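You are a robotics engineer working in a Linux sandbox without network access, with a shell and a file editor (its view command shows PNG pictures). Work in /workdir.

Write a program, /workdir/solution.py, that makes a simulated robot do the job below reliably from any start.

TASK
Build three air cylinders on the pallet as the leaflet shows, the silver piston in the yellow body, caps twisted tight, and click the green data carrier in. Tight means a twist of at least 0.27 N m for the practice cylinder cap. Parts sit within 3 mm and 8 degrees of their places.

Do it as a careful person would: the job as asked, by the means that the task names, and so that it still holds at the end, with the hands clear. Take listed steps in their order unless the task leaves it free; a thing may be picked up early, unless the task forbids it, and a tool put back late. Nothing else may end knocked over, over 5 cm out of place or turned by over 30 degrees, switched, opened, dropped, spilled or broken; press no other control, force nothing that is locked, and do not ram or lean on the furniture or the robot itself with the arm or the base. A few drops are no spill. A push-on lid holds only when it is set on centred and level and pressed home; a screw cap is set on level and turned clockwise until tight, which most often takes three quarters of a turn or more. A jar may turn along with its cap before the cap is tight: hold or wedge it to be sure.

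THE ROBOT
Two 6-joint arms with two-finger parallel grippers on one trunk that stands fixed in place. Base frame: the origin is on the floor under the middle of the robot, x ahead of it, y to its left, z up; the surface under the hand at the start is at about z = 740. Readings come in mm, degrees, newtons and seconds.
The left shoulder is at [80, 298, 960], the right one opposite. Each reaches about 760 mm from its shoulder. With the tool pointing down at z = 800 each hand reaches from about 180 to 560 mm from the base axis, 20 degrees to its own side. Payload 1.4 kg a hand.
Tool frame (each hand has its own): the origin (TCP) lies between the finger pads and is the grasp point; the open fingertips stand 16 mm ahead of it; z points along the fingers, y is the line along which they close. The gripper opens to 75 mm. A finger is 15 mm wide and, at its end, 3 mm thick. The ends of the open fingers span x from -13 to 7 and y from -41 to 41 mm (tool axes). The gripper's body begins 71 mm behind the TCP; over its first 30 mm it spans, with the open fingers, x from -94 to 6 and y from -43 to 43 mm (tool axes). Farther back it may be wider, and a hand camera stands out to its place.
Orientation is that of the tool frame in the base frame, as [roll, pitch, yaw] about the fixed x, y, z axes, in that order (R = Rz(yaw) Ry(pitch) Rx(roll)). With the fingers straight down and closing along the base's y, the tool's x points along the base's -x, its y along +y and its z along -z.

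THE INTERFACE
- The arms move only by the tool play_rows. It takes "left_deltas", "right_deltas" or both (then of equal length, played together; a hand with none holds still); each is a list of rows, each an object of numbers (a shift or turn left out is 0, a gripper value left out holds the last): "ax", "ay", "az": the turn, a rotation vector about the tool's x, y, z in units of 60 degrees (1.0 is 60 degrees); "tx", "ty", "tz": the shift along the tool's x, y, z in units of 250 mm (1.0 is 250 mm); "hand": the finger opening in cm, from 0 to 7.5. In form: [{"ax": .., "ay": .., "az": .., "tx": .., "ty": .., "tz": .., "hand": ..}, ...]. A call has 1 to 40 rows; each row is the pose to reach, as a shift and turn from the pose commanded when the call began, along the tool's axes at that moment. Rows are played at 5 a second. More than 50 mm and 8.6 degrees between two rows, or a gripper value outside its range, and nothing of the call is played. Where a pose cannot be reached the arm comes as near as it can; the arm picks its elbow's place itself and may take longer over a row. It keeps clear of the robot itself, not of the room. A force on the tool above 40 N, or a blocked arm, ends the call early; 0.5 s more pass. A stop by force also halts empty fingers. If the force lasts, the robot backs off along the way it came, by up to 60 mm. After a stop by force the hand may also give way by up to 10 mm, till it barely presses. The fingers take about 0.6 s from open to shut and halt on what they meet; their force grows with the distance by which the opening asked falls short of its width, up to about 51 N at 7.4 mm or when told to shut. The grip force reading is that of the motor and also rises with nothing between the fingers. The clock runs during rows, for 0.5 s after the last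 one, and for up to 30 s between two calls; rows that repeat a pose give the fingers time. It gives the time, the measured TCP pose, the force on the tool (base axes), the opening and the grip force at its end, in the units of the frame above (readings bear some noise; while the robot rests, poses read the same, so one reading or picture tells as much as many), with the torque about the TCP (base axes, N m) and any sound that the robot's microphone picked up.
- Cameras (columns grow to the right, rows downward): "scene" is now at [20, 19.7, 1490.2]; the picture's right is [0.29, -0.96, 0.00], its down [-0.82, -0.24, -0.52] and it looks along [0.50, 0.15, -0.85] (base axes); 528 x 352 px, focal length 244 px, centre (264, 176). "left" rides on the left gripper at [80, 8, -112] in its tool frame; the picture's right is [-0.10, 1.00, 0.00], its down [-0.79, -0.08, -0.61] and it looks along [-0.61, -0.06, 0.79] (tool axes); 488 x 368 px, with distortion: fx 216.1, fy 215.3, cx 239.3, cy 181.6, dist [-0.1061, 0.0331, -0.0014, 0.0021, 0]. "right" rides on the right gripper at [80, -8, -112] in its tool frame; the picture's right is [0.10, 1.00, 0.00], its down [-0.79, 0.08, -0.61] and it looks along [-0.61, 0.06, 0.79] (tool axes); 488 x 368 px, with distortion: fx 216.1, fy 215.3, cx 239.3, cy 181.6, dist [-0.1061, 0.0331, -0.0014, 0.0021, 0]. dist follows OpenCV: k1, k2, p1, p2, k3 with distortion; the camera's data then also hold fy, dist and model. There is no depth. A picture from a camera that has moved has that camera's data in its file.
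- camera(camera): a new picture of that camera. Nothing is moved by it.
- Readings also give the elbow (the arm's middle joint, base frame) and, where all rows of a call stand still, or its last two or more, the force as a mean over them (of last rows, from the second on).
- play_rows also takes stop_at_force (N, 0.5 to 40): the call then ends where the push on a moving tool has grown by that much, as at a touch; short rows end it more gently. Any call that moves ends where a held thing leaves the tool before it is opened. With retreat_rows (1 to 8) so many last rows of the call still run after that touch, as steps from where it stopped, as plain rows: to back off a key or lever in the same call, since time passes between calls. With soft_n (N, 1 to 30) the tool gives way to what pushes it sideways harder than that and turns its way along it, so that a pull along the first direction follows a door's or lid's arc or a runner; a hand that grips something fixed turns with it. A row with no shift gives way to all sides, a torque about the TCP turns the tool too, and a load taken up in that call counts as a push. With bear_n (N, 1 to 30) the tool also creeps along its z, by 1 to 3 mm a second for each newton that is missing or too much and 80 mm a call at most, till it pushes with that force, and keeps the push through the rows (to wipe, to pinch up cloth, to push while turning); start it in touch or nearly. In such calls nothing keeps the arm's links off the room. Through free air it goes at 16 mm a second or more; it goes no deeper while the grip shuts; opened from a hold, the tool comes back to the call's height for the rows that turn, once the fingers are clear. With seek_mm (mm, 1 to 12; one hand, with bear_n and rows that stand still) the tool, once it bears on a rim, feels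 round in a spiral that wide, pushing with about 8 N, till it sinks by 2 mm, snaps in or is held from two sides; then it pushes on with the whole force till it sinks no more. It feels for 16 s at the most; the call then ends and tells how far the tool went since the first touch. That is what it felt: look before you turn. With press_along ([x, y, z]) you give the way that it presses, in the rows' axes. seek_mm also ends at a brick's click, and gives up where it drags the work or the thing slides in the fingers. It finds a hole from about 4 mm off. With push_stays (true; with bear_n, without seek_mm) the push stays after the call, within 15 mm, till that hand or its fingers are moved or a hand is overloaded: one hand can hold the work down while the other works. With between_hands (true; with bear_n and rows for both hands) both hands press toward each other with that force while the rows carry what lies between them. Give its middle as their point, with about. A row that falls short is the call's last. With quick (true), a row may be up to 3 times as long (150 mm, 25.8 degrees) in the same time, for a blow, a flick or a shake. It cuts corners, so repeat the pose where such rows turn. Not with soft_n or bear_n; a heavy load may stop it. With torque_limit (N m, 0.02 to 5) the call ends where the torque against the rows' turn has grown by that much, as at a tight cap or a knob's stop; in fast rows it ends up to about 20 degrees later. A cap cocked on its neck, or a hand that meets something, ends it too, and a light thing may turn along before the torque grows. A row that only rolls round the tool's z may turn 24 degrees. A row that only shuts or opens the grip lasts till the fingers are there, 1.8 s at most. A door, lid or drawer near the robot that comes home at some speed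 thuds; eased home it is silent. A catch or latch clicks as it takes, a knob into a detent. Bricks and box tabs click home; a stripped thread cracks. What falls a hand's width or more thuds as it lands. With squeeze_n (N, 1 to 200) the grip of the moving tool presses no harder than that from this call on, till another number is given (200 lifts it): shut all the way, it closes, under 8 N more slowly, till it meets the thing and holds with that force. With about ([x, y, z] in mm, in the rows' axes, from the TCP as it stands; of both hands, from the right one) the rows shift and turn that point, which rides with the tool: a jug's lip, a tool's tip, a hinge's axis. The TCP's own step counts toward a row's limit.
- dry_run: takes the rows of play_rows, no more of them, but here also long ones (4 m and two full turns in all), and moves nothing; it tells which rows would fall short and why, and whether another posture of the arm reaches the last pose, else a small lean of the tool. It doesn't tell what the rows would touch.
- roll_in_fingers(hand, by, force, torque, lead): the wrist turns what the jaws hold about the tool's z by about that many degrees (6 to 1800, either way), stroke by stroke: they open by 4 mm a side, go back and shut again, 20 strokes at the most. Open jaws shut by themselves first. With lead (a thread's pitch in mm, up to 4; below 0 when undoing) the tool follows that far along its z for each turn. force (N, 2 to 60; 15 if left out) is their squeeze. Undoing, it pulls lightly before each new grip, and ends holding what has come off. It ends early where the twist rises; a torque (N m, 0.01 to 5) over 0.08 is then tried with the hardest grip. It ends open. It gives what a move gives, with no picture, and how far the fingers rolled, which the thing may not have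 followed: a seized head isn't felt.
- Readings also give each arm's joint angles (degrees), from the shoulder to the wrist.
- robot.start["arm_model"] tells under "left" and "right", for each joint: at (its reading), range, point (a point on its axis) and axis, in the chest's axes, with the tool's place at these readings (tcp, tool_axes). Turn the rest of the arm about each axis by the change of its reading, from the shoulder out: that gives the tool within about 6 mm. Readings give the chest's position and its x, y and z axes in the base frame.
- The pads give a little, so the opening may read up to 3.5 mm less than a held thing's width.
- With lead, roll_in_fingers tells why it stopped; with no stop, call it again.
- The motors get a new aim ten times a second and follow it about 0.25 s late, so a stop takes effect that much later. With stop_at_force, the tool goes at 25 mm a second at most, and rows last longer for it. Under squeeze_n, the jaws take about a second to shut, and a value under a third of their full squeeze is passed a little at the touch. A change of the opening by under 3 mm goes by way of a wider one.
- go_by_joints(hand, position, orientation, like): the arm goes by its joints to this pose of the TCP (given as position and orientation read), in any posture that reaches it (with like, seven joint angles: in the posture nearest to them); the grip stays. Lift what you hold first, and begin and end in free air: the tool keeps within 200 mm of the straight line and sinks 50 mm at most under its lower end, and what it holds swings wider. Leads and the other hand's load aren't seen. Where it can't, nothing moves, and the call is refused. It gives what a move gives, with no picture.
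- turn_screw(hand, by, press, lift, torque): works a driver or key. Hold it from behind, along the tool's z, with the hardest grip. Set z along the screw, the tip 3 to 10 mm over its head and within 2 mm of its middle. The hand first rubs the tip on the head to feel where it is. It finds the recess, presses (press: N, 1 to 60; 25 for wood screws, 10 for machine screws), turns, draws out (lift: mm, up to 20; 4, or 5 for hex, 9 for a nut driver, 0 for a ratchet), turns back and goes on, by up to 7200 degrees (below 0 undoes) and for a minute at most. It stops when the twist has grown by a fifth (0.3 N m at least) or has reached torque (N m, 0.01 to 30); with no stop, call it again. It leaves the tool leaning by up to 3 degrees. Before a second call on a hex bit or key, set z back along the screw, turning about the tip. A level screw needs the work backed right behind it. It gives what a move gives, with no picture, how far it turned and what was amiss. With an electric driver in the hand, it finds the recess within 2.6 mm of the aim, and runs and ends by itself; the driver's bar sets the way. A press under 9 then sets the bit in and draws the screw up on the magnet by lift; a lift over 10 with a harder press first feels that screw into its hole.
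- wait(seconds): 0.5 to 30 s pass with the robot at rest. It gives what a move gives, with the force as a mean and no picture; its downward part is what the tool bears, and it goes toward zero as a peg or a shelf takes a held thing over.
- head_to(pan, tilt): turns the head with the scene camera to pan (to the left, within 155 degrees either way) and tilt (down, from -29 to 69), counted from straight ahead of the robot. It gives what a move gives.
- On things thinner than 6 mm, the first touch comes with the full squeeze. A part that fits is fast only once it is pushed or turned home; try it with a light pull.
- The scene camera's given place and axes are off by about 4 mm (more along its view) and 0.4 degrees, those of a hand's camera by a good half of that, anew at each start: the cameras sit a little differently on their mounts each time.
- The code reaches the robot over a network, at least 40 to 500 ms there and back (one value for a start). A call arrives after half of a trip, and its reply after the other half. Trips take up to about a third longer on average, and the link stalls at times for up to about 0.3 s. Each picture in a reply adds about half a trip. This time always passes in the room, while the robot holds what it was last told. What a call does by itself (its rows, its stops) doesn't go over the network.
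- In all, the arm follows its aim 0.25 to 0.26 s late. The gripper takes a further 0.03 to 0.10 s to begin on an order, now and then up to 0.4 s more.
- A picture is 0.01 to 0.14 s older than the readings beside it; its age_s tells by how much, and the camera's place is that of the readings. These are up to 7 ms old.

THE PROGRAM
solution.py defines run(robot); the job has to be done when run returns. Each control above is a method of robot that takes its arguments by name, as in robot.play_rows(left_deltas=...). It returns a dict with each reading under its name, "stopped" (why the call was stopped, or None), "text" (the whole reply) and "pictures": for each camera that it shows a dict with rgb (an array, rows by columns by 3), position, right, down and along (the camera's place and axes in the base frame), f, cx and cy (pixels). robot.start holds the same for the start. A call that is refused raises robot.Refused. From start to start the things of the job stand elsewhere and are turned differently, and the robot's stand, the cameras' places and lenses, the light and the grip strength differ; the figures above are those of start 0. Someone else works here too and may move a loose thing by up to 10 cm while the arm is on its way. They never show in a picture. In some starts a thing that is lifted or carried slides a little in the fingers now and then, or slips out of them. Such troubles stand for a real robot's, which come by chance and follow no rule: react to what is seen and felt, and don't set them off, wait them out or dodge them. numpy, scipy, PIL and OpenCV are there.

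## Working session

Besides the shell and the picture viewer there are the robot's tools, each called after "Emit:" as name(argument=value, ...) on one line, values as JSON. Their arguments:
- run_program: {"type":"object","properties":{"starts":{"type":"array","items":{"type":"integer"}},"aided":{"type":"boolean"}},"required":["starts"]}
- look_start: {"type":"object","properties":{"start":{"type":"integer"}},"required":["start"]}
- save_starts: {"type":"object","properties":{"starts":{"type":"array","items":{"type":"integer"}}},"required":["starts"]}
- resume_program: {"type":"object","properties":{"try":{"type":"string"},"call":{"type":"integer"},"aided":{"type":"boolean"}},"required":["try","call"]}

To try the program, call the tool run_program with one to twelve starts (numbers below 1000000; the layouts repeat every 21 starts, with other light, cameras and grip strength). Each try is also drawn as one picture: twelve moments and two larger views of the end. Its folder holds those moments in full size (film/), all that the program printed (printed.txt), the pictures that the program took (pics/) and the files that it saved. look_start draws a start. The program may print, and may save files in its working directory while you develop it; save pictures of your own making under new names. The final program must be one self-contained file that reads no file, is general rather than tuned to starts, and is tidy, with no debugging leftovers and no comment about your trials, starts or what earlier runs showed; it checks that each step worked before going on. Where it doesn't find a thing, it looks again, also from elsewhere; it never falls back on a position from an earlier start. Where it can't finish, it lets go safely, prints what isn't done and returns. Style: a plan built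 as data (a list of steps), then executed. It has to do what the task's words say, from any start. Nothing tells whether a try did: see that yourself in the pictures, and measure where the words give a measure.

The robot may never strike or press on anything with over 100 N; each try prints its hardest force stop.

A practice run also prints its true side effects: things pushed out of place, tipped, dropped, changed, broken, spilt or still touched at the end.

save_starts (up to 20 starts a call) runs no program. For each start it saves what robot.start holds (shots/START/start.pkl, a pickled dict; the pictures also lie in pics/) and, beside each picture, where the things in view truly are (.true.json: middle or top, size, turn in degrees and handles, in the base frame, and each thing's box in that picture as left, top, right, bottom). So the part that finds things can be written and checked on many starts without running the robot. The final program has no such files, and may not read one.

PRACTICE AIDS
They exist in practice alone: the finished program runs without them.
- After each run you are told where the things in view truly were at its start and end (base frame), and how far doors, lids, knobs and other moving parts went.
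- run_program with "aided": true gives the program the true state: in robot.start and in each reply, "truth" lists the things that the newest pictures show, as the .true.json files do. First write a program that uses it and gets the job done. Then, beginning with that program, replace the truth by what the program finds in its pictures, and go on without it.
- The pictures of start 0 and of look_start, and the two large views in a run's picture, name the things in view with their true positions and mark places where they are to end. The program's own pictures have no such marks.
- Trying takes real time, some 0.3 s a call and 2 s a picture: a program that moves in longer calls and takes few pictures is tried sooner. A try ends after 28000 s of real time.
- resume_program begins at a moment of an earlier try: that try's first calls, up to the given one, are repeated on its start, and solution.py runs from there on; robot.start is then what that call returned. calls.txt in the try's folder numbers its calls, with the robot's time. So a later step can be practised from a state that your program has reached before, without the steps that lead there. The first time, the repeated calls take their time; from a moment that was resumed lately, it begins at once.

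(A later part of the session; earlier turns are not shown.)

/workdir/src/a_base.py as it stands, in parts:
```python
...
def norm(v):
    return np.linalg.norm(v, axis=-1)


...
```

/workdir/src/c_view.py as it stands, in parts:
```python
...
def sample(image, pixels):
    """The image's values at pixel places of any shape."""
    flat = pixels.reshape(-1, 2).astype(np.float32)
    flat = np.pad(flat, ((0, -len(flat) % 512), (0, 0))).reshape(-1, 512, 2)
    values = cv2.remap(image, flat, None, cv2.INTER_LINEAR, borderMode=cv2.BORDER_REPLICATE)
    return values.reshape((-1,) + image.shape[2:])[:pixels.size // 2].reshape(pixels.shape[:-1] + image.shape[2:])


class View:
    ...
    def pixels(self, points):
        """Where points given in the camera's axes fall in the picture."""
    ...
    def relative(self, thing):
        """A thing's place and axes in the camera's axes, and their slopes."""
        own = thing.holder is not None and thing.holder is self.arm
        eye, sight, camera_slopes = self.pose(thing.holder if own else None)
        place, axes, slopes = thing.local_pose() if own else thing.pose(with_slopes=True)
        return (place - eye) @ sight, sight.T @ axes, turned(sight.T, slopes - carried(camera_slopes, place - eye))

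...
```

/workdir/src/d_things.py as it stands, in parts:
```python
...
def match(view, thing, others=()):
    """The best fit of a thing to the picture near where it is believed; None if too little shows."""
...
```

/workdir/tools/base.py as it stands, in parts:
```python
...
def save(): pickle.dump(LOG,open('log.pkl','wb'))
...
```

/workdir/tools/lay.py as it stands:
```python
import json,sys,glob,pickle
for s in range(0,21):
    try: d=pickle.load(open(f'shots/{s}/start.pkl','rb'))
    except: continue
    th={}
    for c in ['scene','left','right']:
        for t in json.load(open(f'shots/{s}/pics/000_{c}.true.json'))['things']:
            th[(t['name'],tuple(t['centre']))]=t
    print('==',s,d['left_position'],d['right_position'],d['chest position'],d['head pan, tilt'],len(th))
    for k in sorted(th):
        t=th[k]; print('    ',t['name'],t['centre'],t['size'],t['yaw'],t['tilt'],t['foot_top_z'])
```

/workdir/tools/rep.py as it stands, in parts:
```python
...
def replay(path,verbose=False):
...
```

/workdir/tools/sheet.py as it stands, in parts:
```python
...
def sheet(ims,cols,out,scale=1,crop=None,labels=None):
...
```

```bash
cd /workdir; cat tools/rep.py tools/sheet.py; cat solution.py
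```

```text
import sys,pickle,glob,time
sys.path.insert(0,'/workdir/tools')
for f in sorted(glob.glob('/workdir/src/[a-d]_*.py')): exec(compile(open(f).read(),f,'exec'))
from sheet import *
np.set_printoptions(precision=2,suppress=True,linewidth=200)
NM={'practice pallet':'pallet','cylinder shell board':'shell board','piston and spring board':'piston board','practice cylinder cap':'cap','data carrier':'carrier','practice spring':'spring'}
def short(n): return NM.get(n,n.replace('practice ','').replace('cylinder ',''))
class Fake:
    def __init__(s,st): s.start=st
def overlay(view,things,others=(),k=3):
    im=cv2.resize(view.rgb,None,fx=k,fy=k,interpolation=cv2.INTER_CUBIC)
    for t in things:
        p,a,_=view.relative(t)
        if p[2]<20: continue
        e=visible_edges(view,t,p,a,others)
        if len(e.points)==0: continue
        for u in e.in_picture(view,p,a)[0]:
            if isinstance(t,Fingers) or sample(view.hidden,u[None])[0]<.1: cv2.circle(im,tuple(int(v) for v in (u+.5)*k),1,(255,0,255),-1)
    return im
def replay(path,verbose=False):
    L=pickle.load(open(path,'rb')); B=Belief(); rb=Fake(L[0][1]); arms={h:Arm(rb,B,h) for h in('left','right')}; B.put('scene',np.zeros(6),np.r_[4,4,4,[.4*DEG]*3])
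    for h,a in arms.items():
        v=View(rb.start['pictures'][h],B,a); v.hidden*=0; F=Fingers(a); f=match(v,F); adopt(v,F,f)
        if verbose: print(h,'fingers',round(f.quality,2),B[h,'mount'][:3])
    T={}
    for e in [('pic',0,0,rb.start['truth'])]+L:
        if e[0]=='pic' and len(e)>3:
            for t in e[3]: T.setdefault((t['name'],tuple(t['centre'])),t)
    things=[]
    for t in T.values():
        n=short(t['name'])
        if n in SHAPES and not(isinstance(SHAPES[n],Plate) and any(x.name==n for x in things)):
            th=Thing(B,n,SHAPES[n]); th.t=t; c=np.array(t['centre'])
            if t['tilt']: ax=rot(UP*t['yaw']*DEG)@rot([np.pi/2,0,0]); c=c-ax[:,2]*10
            else: ax=rot(UP*t['yaw']*DEG); c[2]=t['foot_top_z'][0]
            th.put(c,ax,[.3,.3,.05,0,0,.3*DEG*isinstance(th.shape,Plate)]); things.append(th)
    for e in L:
        if e[0]=='j': a=arms[e[1]]; a.aim=e[2]; a.take(e[3])
        if e[0]=='pic':
            a=arms.get(e[1])
            if a: a.take_camera(e[2])
            v=View(e[2],B,a); o=''
            for th in things:
                if isinstance(th.shape,Plate):
                    p=v.relative(th)[0]
                    if a and norm(p)>380: continue
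                    f=match(v,th,things)
                    if f and f.count>50:
                        o+=' %s q%.2f n%d s%.0f %s'%(th.name[:6],f.quality,f.count,f.surprise,f.twist[:3])
                        if f.quality>.5 and f.surprise<40: adopt(v,th,f)
            if verbose: print(e[1],e[4][:12] if len(e)>4 else '',o)
            yield v,things,e
if __name__=='__main__':
    t=time.time()
    for v,th,e in replay(sys.argv[1],True): pass
    print(time.time()-t)
import sys,pickle,numpy as np,cv2
from PIL import Image
def sheet(ims,cols,out,scale=1,crop=None,labels=None):
    o=[]
    for i,im in enumerate(ims):
        if crop: im=im[crop[1]:crop[3],crop[0]:crop[2]]
        im=cv2.resize(np.ascontiguousarray(im),None,fx=scale,fy=scale,interpolation=cv2.INTER_CUBIC)
        if labels: cv2.putText(im,str(labels[i]),(3,16),0,0.55,(255,255,0),1,cv2.LINE_AA)
        o.append(im)
    h=max(i.shape[0] for i in o); w=max(i.shape[1] for i in o); rows=-(-len(o)//cols)
    W=np.zeros((rows*h,cols*w,3),np.uint8)
    for i,im in enumerate(o): W[(i//cols)*h:(i//cols)*h+im.shape[0],(i%cols)*w:(i%cols)*w+im.shape[1]]=im
    Image.fromarray(W).save(out)
def rgb(r): return list(r['pictures'].values())[0]['rgb']
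import numpy as np
from scipy.spatial.transform import Rotation as Rot
J=[0,1,3,4,5,6]
def rv(v): return Rot.from_rotvec(v).as_matrix()
def rpy(o): return Rot.from_euler('xyz',o,degrees=True).as_matrix()
def to_rpy(R): return Rot.from_matrix(R).as_euler('xyz',degrees=True)
def axrot(a,t):
    K=np.array([[0,-a[2],a[1]],[a[2],0,-a[0]],[-a[1],a[0],0]])
    return np.eye(3)+np.sin(t)*K+(1-np.cos(t))*K@K
class Arm:
    def __init__(s,start,hand):
        m=start['arm_model'][hand]; c=np.array(start['chest position'])
        s.q0=np.radians(np.array(m['at'])[J]); s.lim=np.radians(np.array(m['range'])[J])
        s.pt=np.array(m['point'])[J]+c; a=np.array(m['axis'])[J]; s.ax=a/np.linalg.norm(a,axis=1)[:,None]
        s.p0=np.array(m['tcp'])+c; s.R0=Rot.from_matrix(np.array(m['tool_axes']).T).as_matrix()
    def chain(s,q):
        R=np.eye(3);t=np.zeros(3);P=[];A=[]
        for i in range(6):
            P.append(R@s.pt[i]+t);A.append(R@s.ax[i])
            r=axrot(s.ax[i],q[i]-s.q0[i]); t=t+R@(s.pt[i]-r@s.pt[i]); R=R@r
        return R@s.p0+t,R@s.R0,np.array(P),np.array(A)
    def fk(s,q): return s.chain(q)[:2]
    def jac(s,q):
        p,R,P,A=s.chain(q); return p,R,np.vstack([np.cross(A,p-P).T,A.T])
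    def ik(s,p,R,q=None):
        if q is None:
            q=np.radians([0,30,80,60,90,0.]); 
            az=np.arctan2(p[1]-s.pt[0][1],p[0]-s.pt[0][0]); q[0]=az*s.ax[0][2]
        q=q.copy(); W=np.array([1,1,1,200,200,200.])
        for i in range(60):
            pp,RR,Jm=s.jac(q); e=np.r_[p-pp,Rot.from_matrix(R@RR.T).as_rotvec()]*W
            if np.linalg.norm(e)<0.05: return q,True
            Jw=Jm*W[:,None]; d=np.linalg.solve(Jw.T@Jw+25*np.eye(6),Jw.T@e)
            d*=min(1,0.4/np.abs(d).max()); q=np.clip(q+d,s.lim[:,0],s.lim[:,1])
        return q,False
DOWN=np.diag([-1.,1,-1])
def tool(yaw,tilt=0):
    return rv([0,0,np.radians(yaw)])@rv([0,-np.radians(tilt),0])@DOWN
import pickle, time
np.set_printoptions(precision=2,suppress=True,linewidth=200)
LOG=[]
class Hand:
    def __init__(s,robot,name):
        s.r=robot; s.n=name; s.arm=Arm(robot.start,name) if 'arm_model' in robot.start else None
        s.last=robot.start; s.p,s.R=s.read()
    def read(s,r=None):
        r=r or s.last; return np.array(r[s.n+'_position'],float),rpy(r[s.n+'_orientation'])
    def row(s,p,R,hand=None):
        t=s.R.T@(p-s.p)/250; a=np.degrees(Rot.from_matrix(s.R.T@R).as_rotvec())/60
        d=dict(tx=t[0],ty=t[1],tz=t[2],ax=a[0],ay=a[1],az=a[2])
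        if hand is not None: d['hand']=hand/10
        return {k:float(v) for k,v in d.items()}
    def move(s,p,R=None,hand=None,step=30,astep=7,hold=1,**kw):
        p=np.array(p,float); R=s.R if R is None else R
        w=Rot.from_matrix(R@s.R.T).as_rotvec()
        n=max(1,int(np.ceil(max(np.linalg.norm(p-s.p)/step,np.degrees(np.linalg.norm(w))/astep))))
        rows=[s.row(s.p+(p-s.p)*i/n,rv(w*i/n)@s.R,hand) for i in range(1,n+1)]
        rows+=[rows[-1]]*hold
        r=s.r.play_rows(**{s.n+'_deltas':rows},**kw); s.last=r
        s.p,s.R=p,R
        pp,RR=s.read()
        print(s.n,'t',r['time'],'to',p,'err',pp-p,np.degrees(Rot.from_matrix(RR@R.T).as_rotvec()),'F',r[s.n+'_contact_force'],'w',r[s.n+'_gripper_width'],r['stopped'],list(r['pictures']))
        return r
    def shot(s,tag,cam=None):
        r=s.r.camera(camera=cam or s.n); LOG.append((tag,r)); return r
def save(): pickle.dump(LOG,open('log.pkl','wb'))
def truth(robot):
    return {(t['name'],tuple(t['centre'])):t for t in robot.start['truth']}
def jmove(H,q,hold=1,n=None,hand=None,**kw):
    q0=H.q; p,R=H.arm.fk(q)
    n=n or max(1,int(np.ceil(max(np.abs(q-q0).max()/np.radians(5),np.linalg.norm(p-H.p)/30,np.linalg.norm(Rot.from_matrix(R@H.R.T).as_rotvec())/np.radians(6)))))
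    rows=[H.row(*H.arm.fk(q0+(q-q0)*i/n),hand) for i in range(1,n+1)]; rows+=[rows[-1]]*hold
    r=H.r.play_rows(**{H.n+'_deltas':rows},**kw); H.last=r; H.p,H.R,H.q=p,R,q
    LOG.append(('j',H.n,q,{k:v for k,v in r.items() if k not in('pictures','truth','text')}))
    return r
def run(robot):
    LOG.append(('start',robot.start)); Hs={}
    for name,sg in (('left',1),('right',-1)):
        H=Hs[name]=Hand(robot,name); H.q,_=H.arm.ik(H.p,H.R); H.sg=sg
        H.park=H.arm.ik(np.array([230,sg*480,960]),tool(sg*40,0))[0]; jmove(H,H.park)
    r=robot.head_to(pan=8,tilt=60); print(list(r['pictures']))
    r=robot.camera(camera='scene'); T=r['truth']; LOG.append(('pic','scene',r['pictures']['scene'],T))
    def view(H,c,z,tag,t0=0,hand=None):
        p=np.array([c[0],c[1],z]); az=np.degrees(np.arctan2(p[1]-H.sg*300,p[0]-60))
        for t in range(t0,60,3):
            q,ok=H.arm.ik(p,tool(az,t))
            if ok and q[2]>np.radians(30): break
        else: return
        jmove(H,q,hand=hand)
        if tag: r=robot.camera(camera=H.n); LOG.append(('pic',H.n,r['pictures'][H.n],r['truth'],tag))
    for name in Hs:
        H=Hs[name]; pal=[t for t in T if 'pallet' in t['name']][0]
        view(H,np.array(pal['centre'])+[-30,H.sg*30,0],870,'pallet'); 
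        for t in sorted([t for t in T if t['centre'][1]*H.sg>H.sg*50 and 'leaflet' not in t['name'] and 'pallet' not in t['name']],key=lambda t:t['centre'][1]*H.sg):
            if 'cap' in t['name'] and abs(t['centre'][1]-np.median([u['centre'][1] for u in T if 'cap' in u['name']]))>1: continue
            view(H,t['centre'],860,t['name'])
            if 'board' not in t['name']:
                view(H,t['centre'],t['foot_top_z'][1]+27,t['name']); view(H,t['centre'],860,None)
        jmove(H,H.park)
    save()
```

View /workdir/start0/pics/000_scene.png

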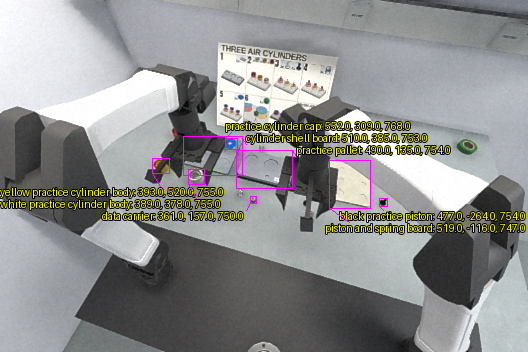

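```bash
cd /workdir; ls tmp; python tools/lay.py | head -80; python - <<'E'
import pickle
L=pickle.load(open('runs/006_start2/log.pkl','rb'))
for t in L[0][1]['truth']: print(t)
print(L[0][1].keys())
print(L[0][1]['arm_model']['left'])
E
```

```text
a.png
an1.py
an2.py
an3.py
an4.py
an5.py
an6.py
b.png
e1.py
e2.py
e3.py
fing.py
pal1.pkl
pal1.py
pal2.pkl
v.py
== 0 [280.9, 283.2, 962.3] [269.3, 9.0, 966.2] [0.0, 0.0, 960.1] [16.6, 58.5] 16
     black practice piston [402.0, -17.0, 754.0] [23.0, 23.0, 28.0] 133.0 0 [740.0, 768.0]
     black practice piston [477.0, -264.0, 754.0] [23.0, 23.0, 28.0] -2.0 0 [740.0, 768.0]
     cylinder shell board [510.0, 385.0, 753.0] [220.0, 160.0, 27.0] -90.0 0 [740.0, 767.0]
     data carrier [361.0, 157.0, 750.0] [20.0, 20.0, 20.0] 161.0 0 [740.0, 759.0]
     piston and spring board [519.0, -116.0, 747.0] [200.0, 160.0, 14.0] -88.0 0 [740.0, 754.0]
     practice cylinder cap [552.0, 309.0, 768.0] [48.0, 48.0, 12.0] -90.0 0 [762.0, 774.0]
     practice cylinder cap [552.0, 385.0, 768.0] [48.0, 48.0, 12.0] -90.0 0 [762.0, 774.0]
     practice cylinder cap [552.0, 461.0, 768.0] [48.0, 48.0, 12.0] -90.0 0 [762.0, 774.0]
     practice pallet [490.0, 135.0, 754.0] [220.0, 120.0, 28.0] -90.0 0 [740.0, 768.0]
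     practice spring [361.0, -37.0, 750.0] [20.0, 20.0, 20.0] 171.0 0 [740.0, 760.0]
     practice spring [374.0, 209.0, 750.0] [20.0, 20.0, 20.0] -38.0 0 [740.0, 760.0]
     practice spring [584.0, 194.0, 750.0] [20.0, 20.0, 20.0] 44.0 0 [740.0, 760.0]
     red practice cylinder body [558.0, 531.0, 755.0] [48.0, 48.0, 30.0] -24.0 0 [740.0, 770.0]
     silver practice piston [608.0, 6.0, 754.0] [20.0, 20.0, 28.0] -43.0 0 [740.0, 768.0]
     white practice cylinder body [389.0, 378.0, 755.0] [48.0, 48.0, 30.0] 120.0 0 [740.0, 770.0]
     yellow practice cylinder body [393.0, 520.0, 755.0] [48.0, 48.0, 30.0] -164.0 0 [740.0, 770.0]
== 1 [276.6, 438.4, 998.4] [302.5, -141.1, 963.8] [0.0, 0.0, 960.1] [3.4, 56.9] 16
     black practice piston [626.0, 144.0, 754.0] [23.0, 23.0, 28.0] -5.0 0 [740.0, 768.0]
     black practice piston [637.0, 79.0, 754.0] [23.0, 23.0, 28.0] 161.0 0 [740.0, 768.0]
     cylinder shell board [579.0, 300.0, 753.0] [220.0, 160.0, 27.0] -86.0 0 [740.0, 767.0]
     data carrier [496.0, -90.0, 750.0] [20.0, 20.0, 20.0] -71.0 0 [740.0, 759.0]
     piston and spring board [560.0, -205.0, 747.0] [200.0, 160.0, 14.0] -90.0 0 [740.0, 754.0]
     practice cylinder cap [615.0, 379.0, 768.0] [48.0, 48.0, 12.0] -86.0 0 [762.0, 774.0]
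     practice cylinder cap [621.0, 303.0, 768.0] [48.0, 48.0, 12.0] -86.0 0 [762.0, 774.0]
     practice cylinder cap [627.0, 228.0, 768.0] [48.0, 48.0, 12.0] -86.0 0 [762.0, 774.0]
     practice pallet [471.0, 92.0, 754.0] [220.0, 120.0, 28.0] -179.0 0 [740.0, 768.0]
     practice spring [421.0, -183.0, 750.0] [20.0, 20.0, 20.0] 140.0 0 [740.0, 760.0]
     practice spring [424.0, -238.0, 750.0] [20.0, 20.0, 20.0] 128.0 0 [740.0, 760.0]
     practice spring [495.0, -319.0, 750.0] [20.0, 20.0, 20.0] -42.0 0 [740.0, 760.0]
     red practice cylinder body [577.0, -66.0, 755.0] [48.0, 48.0, 30.0] 17.0 0 [740.0, 770.0]
     silver practice piston [469.0, -174.0, 754.0] [20.0, 20.0, 28.0] 178.0 0 [740.0, 768.0]
     white practice cylinder body [443.0, 355.0, 755.0] [48.0, 48.0, 30.0] 20.0 0 [740.0, 770.0]
     yellow practice cylinder body [553.0, 456.0, 755.0] [48.0, 48.0, 30.0] -88.0 0 [740.0, 770.0]
== 2 [277.2, 441.8, 961.3] [304.0, -135.1, 964.0] [-0.0, 0.0, 960.0] [-10.0, 65.4] 15
     black practice piston [429.0, -108.0, 754.0] [23.0, 23.0, 28.0] 69.0 0 [740.0, 768.0]
     black practice piston [483.0, 88.0, 754.0] [23.0, 23.0, 28.0] -21.0 0 [740.0, 768.0]
     cylinder shell board [530.0, 284.0, 753.0] [220.0, 160.0, 27.0] -79.0 0 [740.0, 767.0]
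     data carrier [463.0, -386.0, 750.0] [20.0, 20.0, 20.0] -32.0 0 [740.0, 759.0]
     piston and spring board [560.0, -255.0, 747.0] [200.0, 160.0, 14.0] -90.0 0 [740.0, 754.0]
     practice cylinder cap [556.0, 367.0, 768.0] [48.0, 48.0, 12.0] -79.0 0 [762.0, 774.0]
     practice cylinder cap [571.0, 292.0, 768.0] [48.0, 48.0, 12.0] -79.0 0 [762.0, 774.0]
     practice cylinder cap [586.0, 218.0, 768.0] [48.0, 48.0, 12.0] -79.0 0 [762.0, 774.0]
     practice pallet [446.0, -11.0, 754.0] [220.0, 120.0, 28.0] -178.0 0 [740.0, 768.0]
     practice spring [415.0, -286.0, 750.0] [20.0, 20.0, 20.0] -20.0 0 [740.0, 760.0]
     practice spring [572.0, -130.0, 750.0] [20.0, 20.0, 20.0] -21.0 0 [740.0, 760.0]
     practice spring [613.0, -68.0, 750.0] [20.0, 20.0, 20.0] -16.0 0 [740.0, 760.0]
     red practice cylinder body [623.0, 42.0, 755.0] [48.0, 48.0, 30.0] 170.0 0 [740.0, 770.0]
     white practice cylinder body [489.0, 276.0, 766.0] [48.0, 48.0, 30.0] 11.0 0 [751.0, 781.0]
     yellow practice cylinder body [401.0, 400.0, 755.0] [48.0, 48.0, 30.0] -178.0 0 [740.0, 770.0]
== 3 [249.7, 471.4, 960.8] [269.9, -450.2, 986.5] [-0.1, 0.1, 960.0] [1.7, 62.2] 14
     black practice piston [402.0, -234.0, 754.0] [23.0, 23.0, 28.0] -65.0 0 [740.0, 768.0]
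     black practice piston [444.0, -280.0, 754.0] [23.0, 23.0, 28.0] 72.0 0 [740.0, 768.0]
     cylinder shell board [518.0, 339.0, 753.0] [220.0, 160.0, 27.0] -89.0 0 [740.0, 767.0]
     data carrier [604.0, -205.0, 750.0] [20.0, 20.0, 20.0] -91.0 0 [740.0, 759.0]
     practice cylinder cap [558.0, 416.0, 768.0] [48.0, 48.0, 12.0] -89.0 0 [762.0, 774.0]
     practice cylinder cap [560.0, 340.0, 768.0] [48.0, 48.0, 12.0] -89.0 0 [762.0, 774.0]
     practice cylinder cap [562.0, 264.0, 768.0] [48.0, 48.0, 12.0] -89.0 0 [762.0, 774.0]
     practice pallet [493.0, 73.0, 754.0] [220.0, 120.0, 28.0] -90.0 0 [740.0, 768.0]
     practice spring [370.0, -15.0, 750.0] [20.0, 20.0, 20.0] 28.0 0 [740.0, 760.0]
     practice spring [393.0, 70.0, 750.0] [20.0, 20.0, 20.0] 173.0 0 [740.0, 760.0]
     red practice cylinder body [570.0, 502.0, 755.0] [48.0, 48.0, 30.0] 139.0 0 [740.0, 770.0]
     silver practice piston [635.0, -163.0, 754.0] [20.0, 20.0, 28.0] 60.0 0 [740.0, 768.0]
     white practice cylinder body [658.0, 376.0, 755.0] [48.0, 48.0, 30.0] 46.0 0 [740.0, 770.0]
     yellow practice cylinder body [390.0, 423.0, 755.0] [48.0, 48.0, 30.0] 60.0 0 [740.0, 770.0]
== 4 [243.6, 481.5, 960.1] [314.7, -127.9, 968.4] [-0.1, 0.0, 960.0] [18.2, 50.7] 15
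     black practice piston [370.0, -29.0, 754.0] [23.0, 23.0, 28.0] 172.0 0 [740.0, 768.0]
     black practice piston [598.0, 28.0, 754.0] [23.0, 23.0, 28.0] -16.0 0 [740.0, 768.0]
     cylinder shell board [535.0, 382.0, 753.0] [220.0, 160.0, 27.0] -92.0 0 [740.0, 767.0]
     data carrier [374.0, 117.0, 750.0] [20.0, 20.0, 20.0] 138.0 0 [740.0, 759.0]
     piston and spring board [491.0, -110.0, 747.0] [200.0, 160.0, 14.0] -88.0 0 [740.0, 754.0]
     practice cylinder cap [575.0, 305.0, 768.0] [48.0, 48.0, 12.0] -92.0 0 [762.0, 774.0]
     practice cylinder cap [577.0, 381.0, 768.0] [48.0, 48.0, 12.0] -92.0 0 [762.0, 774.0]
     practice cylinder cap [579.0, 457.0, 768.0] [48.0, 48.0, 12.0] -92.0 0 [762.0, 774.0]
     practice pallet [491.0, 125.0, 754.0] [220.0, 120.0, 28.0] -86.0 0 [740.0, 768.0]
     practice spring [388.0, 175.0, 750.0] [20.0, 20.0, 20.0] -126.0 0 [740.0, 760.0]
     practice spring [613.0, -171.0, 750.0] [20.0, 20.0, 20.0] 91.0 90 [738.0, 762.0]
     red practice cylinder body [646.0, 397.0, 755.0] [48.0, 48.0, 30.0] -117.0 0 [740.0, 770.0]
     silver practice piston [434.0, -228.0, 754.0] [20.0, 20.0, 28.0] 151.0 0 [740.0, 768.0]
     white practice cylinder body [486.0, 520.0, 755.0] [48.0, 48.0, 30.0] -178.0 0 [740.0, 770.0]
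{'name': 'practice pallet', 'centre': [446.0, -11.0, 754.0], 'size': [220.0, 120.0, 28.0], 'yaw': -178.0, 'tilt': 0, 'foot_top_z': [740.0, 768.0]}
{'name': 'red practice cylinder body', 'centre': [623.0, 42.0, 755.0], 'size': [48.0, 48.0, 30.0], 'yaw': 170.0, 'tilt': 0, 'foot_top_z': [740.0, 770.0]}
{'name': 'black practice piston', 'centre': [429.0, -108.0, 754.0], 'size': [23.0, 23.0, 28.0], 'yaw': 69.0, 'tilt': 0, 'foot_top_z': [740.0, 768.0]}
{'name': 'practice spring', 'centre': [415.0, -286.0, 750.0], 'size': [20.0, 20.0, 20.0], 'yaw': -20.0, 'tilt': 0, 'foot_top_z': [740.0, 760.0]}
{'name': 'yellow practice cylinder body', 'centre': [401.0, 400.0, 755.0], 'size': [48.0, 48.0, 30.0], 'yaw': -178.0, 'tilt': 0, 'foot_top_z': [740.0, 770.0]}
{'name': 'practice spring', 'centre': [613.0, -68.0, 750.0], 'size': [20.0, 20.0, 20.0], 'yaw': -16.0, 'tilt': 0, 'foot_top_z': [740.0, 760.0]}
{'name': 'white practice cylinder body', 'centre': [489.0, 276.0, 766.0], 'size': [48.0, 48.0, 30.0], 'yaw': 11.0, 'tilt': 0, 'foot_top_z': [751.0, 781.0]}
{'name': 'black practice piston', 'centre': [483.0, 88.0, 754.0], 'size': [23.0, 23.0, 28.0], 'yaw': -21.0, 'tilt': 0, 'foot_top_z': [740.0, 768.0]}
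{'name': 'practice spring', 'centre': [572.0, -130.0, 750.0], 'size': [20.0, 20.0, 20.0], 'yaw': -21.0, 'tilt': 0, 'foot_top_z': [740.0, 760.0]}
{'name': 'practice cylinder cap', 'centre': [556.0, 367.0, 768.0], 'size': [48.0, 48.0, 12.0], 'yaw': -79.0, 'tilt': 0, 'foot_top_z': [762.0, 774.0]}
{'name': 'practice cylinder cap', 'centre': [571.0, 292.0, 768.0], 'size': [48.0, 48.0, 12.0], 'yaw': -79.0, 'tilt': 0, 'foot_top_z': [762.0, 774.0]}
{'name': 'practice cylinder cap', 'centre': [586.0, 218.0, 768.0], 'size': [48.0, 48.0, 12.0], 'yaw': -79.0, 'tilt': 0, 'foot_top_z': [762.0, 774.0]}
{'name': 'data carrier', 'centre': [463.0, -386.0, 750.0], 'size': [20.0, 20.0, 20.0], 'yaw': -32.0, 'tilt': 0, 'foot_top_z': [740.0, 759.0]}
{'name': 'piston and spring board', 'centre': [560.0, -255.0, 747.0], 'size': [200.0, 160.0, 14.0], 'yaw': -90.0, 'tilt': 0, 'foot_top_z': [740.0, 754.0]}
{'name': 'cylinder shell board', 'centre': [530.0, 284.0, 753.0], 'size': [220.0, 160.0, 27.0], 'yaw': -79.0, 'tilt': 0, 'foot_top_z': [740.0, 767.0]}
dict_keys(['stopped', 'text', 'time', 'left_position', 'left_orientation', 'left_contact_force', 'left_moment', 'left_gripper_width', 'left_gripper_force', 'left_joint angles', 'left_elbow', 'right_position', 'right_orientation', 'right_contact_force', 'right_moment', 'right_gripper_width', 'right_gripper_force', 'right_joint angles', 'right_elbow', 'chest position', 'chest axes', 'head pan, tilt', 'truth', 'pictures', 'arm_model'])
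{'at': [-28.69, 6.79, 0.0, 101.85, 72.64, 89.86, -28.03], 'range': [[-148.0, 173.0], [-88.0, 118.0], [0.0, 0.0], [2.0, 175.0], [-88.0, 88.0], [2.0, 178.0], [-118.0, 118.0]], 'point': [[60.0, 300.0, -40.9], [77.6, 309.6, 0.0], [77.6, 309.6, 0.0], [104.9, 324.6, 262.1], [325.4, 445.2, 240.7], [358.6, 463.4, 165.8], [323.3, 444.0, 131.4]], 'axis': [[0.0, 0.0, -1.0], [-0.4801, 0.8772, 0.0], [0.0, 0.0, 0.0], [-0.4801, 0.8772, 0.0], [-0.4801, 0.8772, 0.0], [0.877, 0.48, -0.0223], [0.0184, 0.0128, 0.9997]], 'slides': [False, False, False, False, False, False, False], 'tcp': [276.9, 441.8, 1.3], 'tool_axes': [[-0.9998, -0.0114, 0.0186], [-0.0117, 0.9999, -0.0126], [-0.0184, -0.0128, -0.9997]]}Traceback (most recent call last):
  File "/workdir/tools/lay.py", line 11, in <module>
    t=th[k]; print('    ',t['name'],t['centre'],t['size'],t['yaw'],t['tilt'],t['foot_top_z'])
             ~~~~~^^^^^^^^^^^^^^^^^^^^^^^^^^^^^^^^^^^^^^^^^^^^^^^^^^^^^^^^^^^^^^^^^^^^^^^^^^^
BrokenPipeError: [Errno 32] Broken pipe
```

```bash
cd /workdir; cat > tmp/s1.py <<'E'
import sys; sys.path.insert(0,'tools')
from sheet import *
L=pickle.load(open('runs/006_start2/log.pkl','rb'))
P=[e for e in L if e[0]=='pic' and len(e)>4]
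print([(i,e[4][:20]) for i,e in enumerate(P)])
sheet([e[2]['rgb'][::-1,::-1] for e in P],7,'tmp/a.png',scale=1,crop=(120,100,380,330),labels=list(range(len(P))))
E
python tmp/s1.py
```

```text
[(0, 'pallet'), (1, 'black practice pisto'), (2, 'black practice pisto'), (3, 'white practice cylin'), (4, 'white practice cylin'), (5, 'cylinder shell board'), (6, 'practice cylinder ca'), (7, 'practice cylinder ca'), (8, 'yellow practice cyli'), (9, 'yellow practice cyli'), (10, 'pallet'), (11, 'red practice cylinde'), (12, 'red practice cylinde'), (13, 'practice spring'), (14, 'practice spring'), (15, 'black practice pisto'), (16, 'black practice pisto'), (17, 'practice spring'), (18, 'practice spring'), (19, 'practice spring'), (20, 'practice spring'), (21, 'data carrier'), (22, 'data carrier')]
```

View /workdir/tmp/a.png

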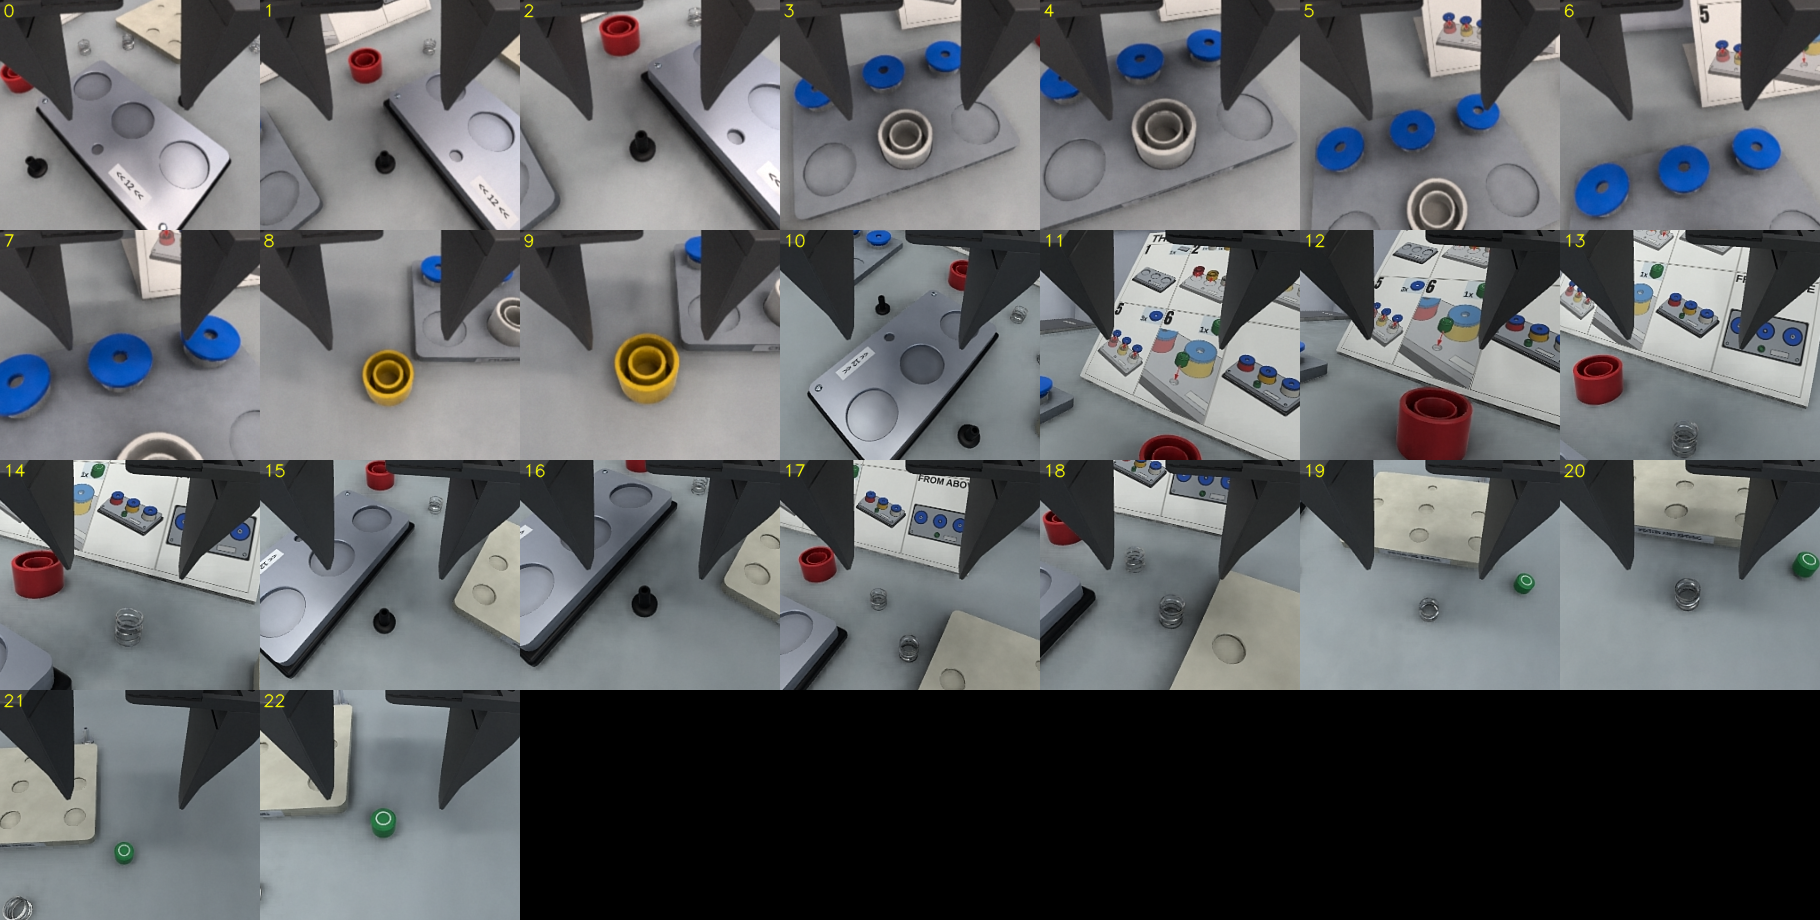

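```bash
cd /workdir; cat > tmp/g1.py <<'E'
import sys; sys.path.insert(0,'tools')
from rep import *
PISTON_BOARD.pockets=[]
acc={}
for run in sorted(glob.glob('runs/006_*')):
    for v,things,e in replay(run+'/log.pkl'):
        if v.arm is None: continue
        for th in things:
            if not isinstance(th.shape,Plate): continue
            p,a,_=v.relative(th)
            if norm(p)>300: continue
            f=match(v,th,things)
            if not f or f.quality<.6 or f.count<50 or f.surprise>20: continue
            hx,hy=th.shape.half; k=4
            X,Y=np.meshgrid(np.arange(-hx-8,hx+8,1/k),np.arange(hy+8,-hy-8,-1/k))
            P=np.stack([X,Y,0*X+th.shape.top],-1)
            C=P@a.T+p; px=v.pixels(C)
            im=sample(v.image,px); w=(sample(v.hidden,px)<.01)*(C[...,2]>30)*(100/norm(C))**4
            A=acc.setdefault(th.name,[0,0,0]); A[0]=A[0]+im*w[...,None]; A[1]=A[1]+w; A[2]+=1
out=[]
for n,A in acc.items():
    im=A[0]/(A[1][...,None]+1e-9); print(n,A[2],im.shape)
    np.save('tmp/rect_%s.npy'%n.replace(' ','_'),im)
    out.append(np.uint8(np.clip(im*150,0,255)))
sheet(out,2,'tmp/a.png')
E
time python tmp/g1.py
```

```text
pallet 36 (528, 928, 3)
piston board 10 (704, 864, 3)
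shell board 26 (704, 944, 3)
real	1m40.467s
user	1m51.229s
sys	0m6.311s
```

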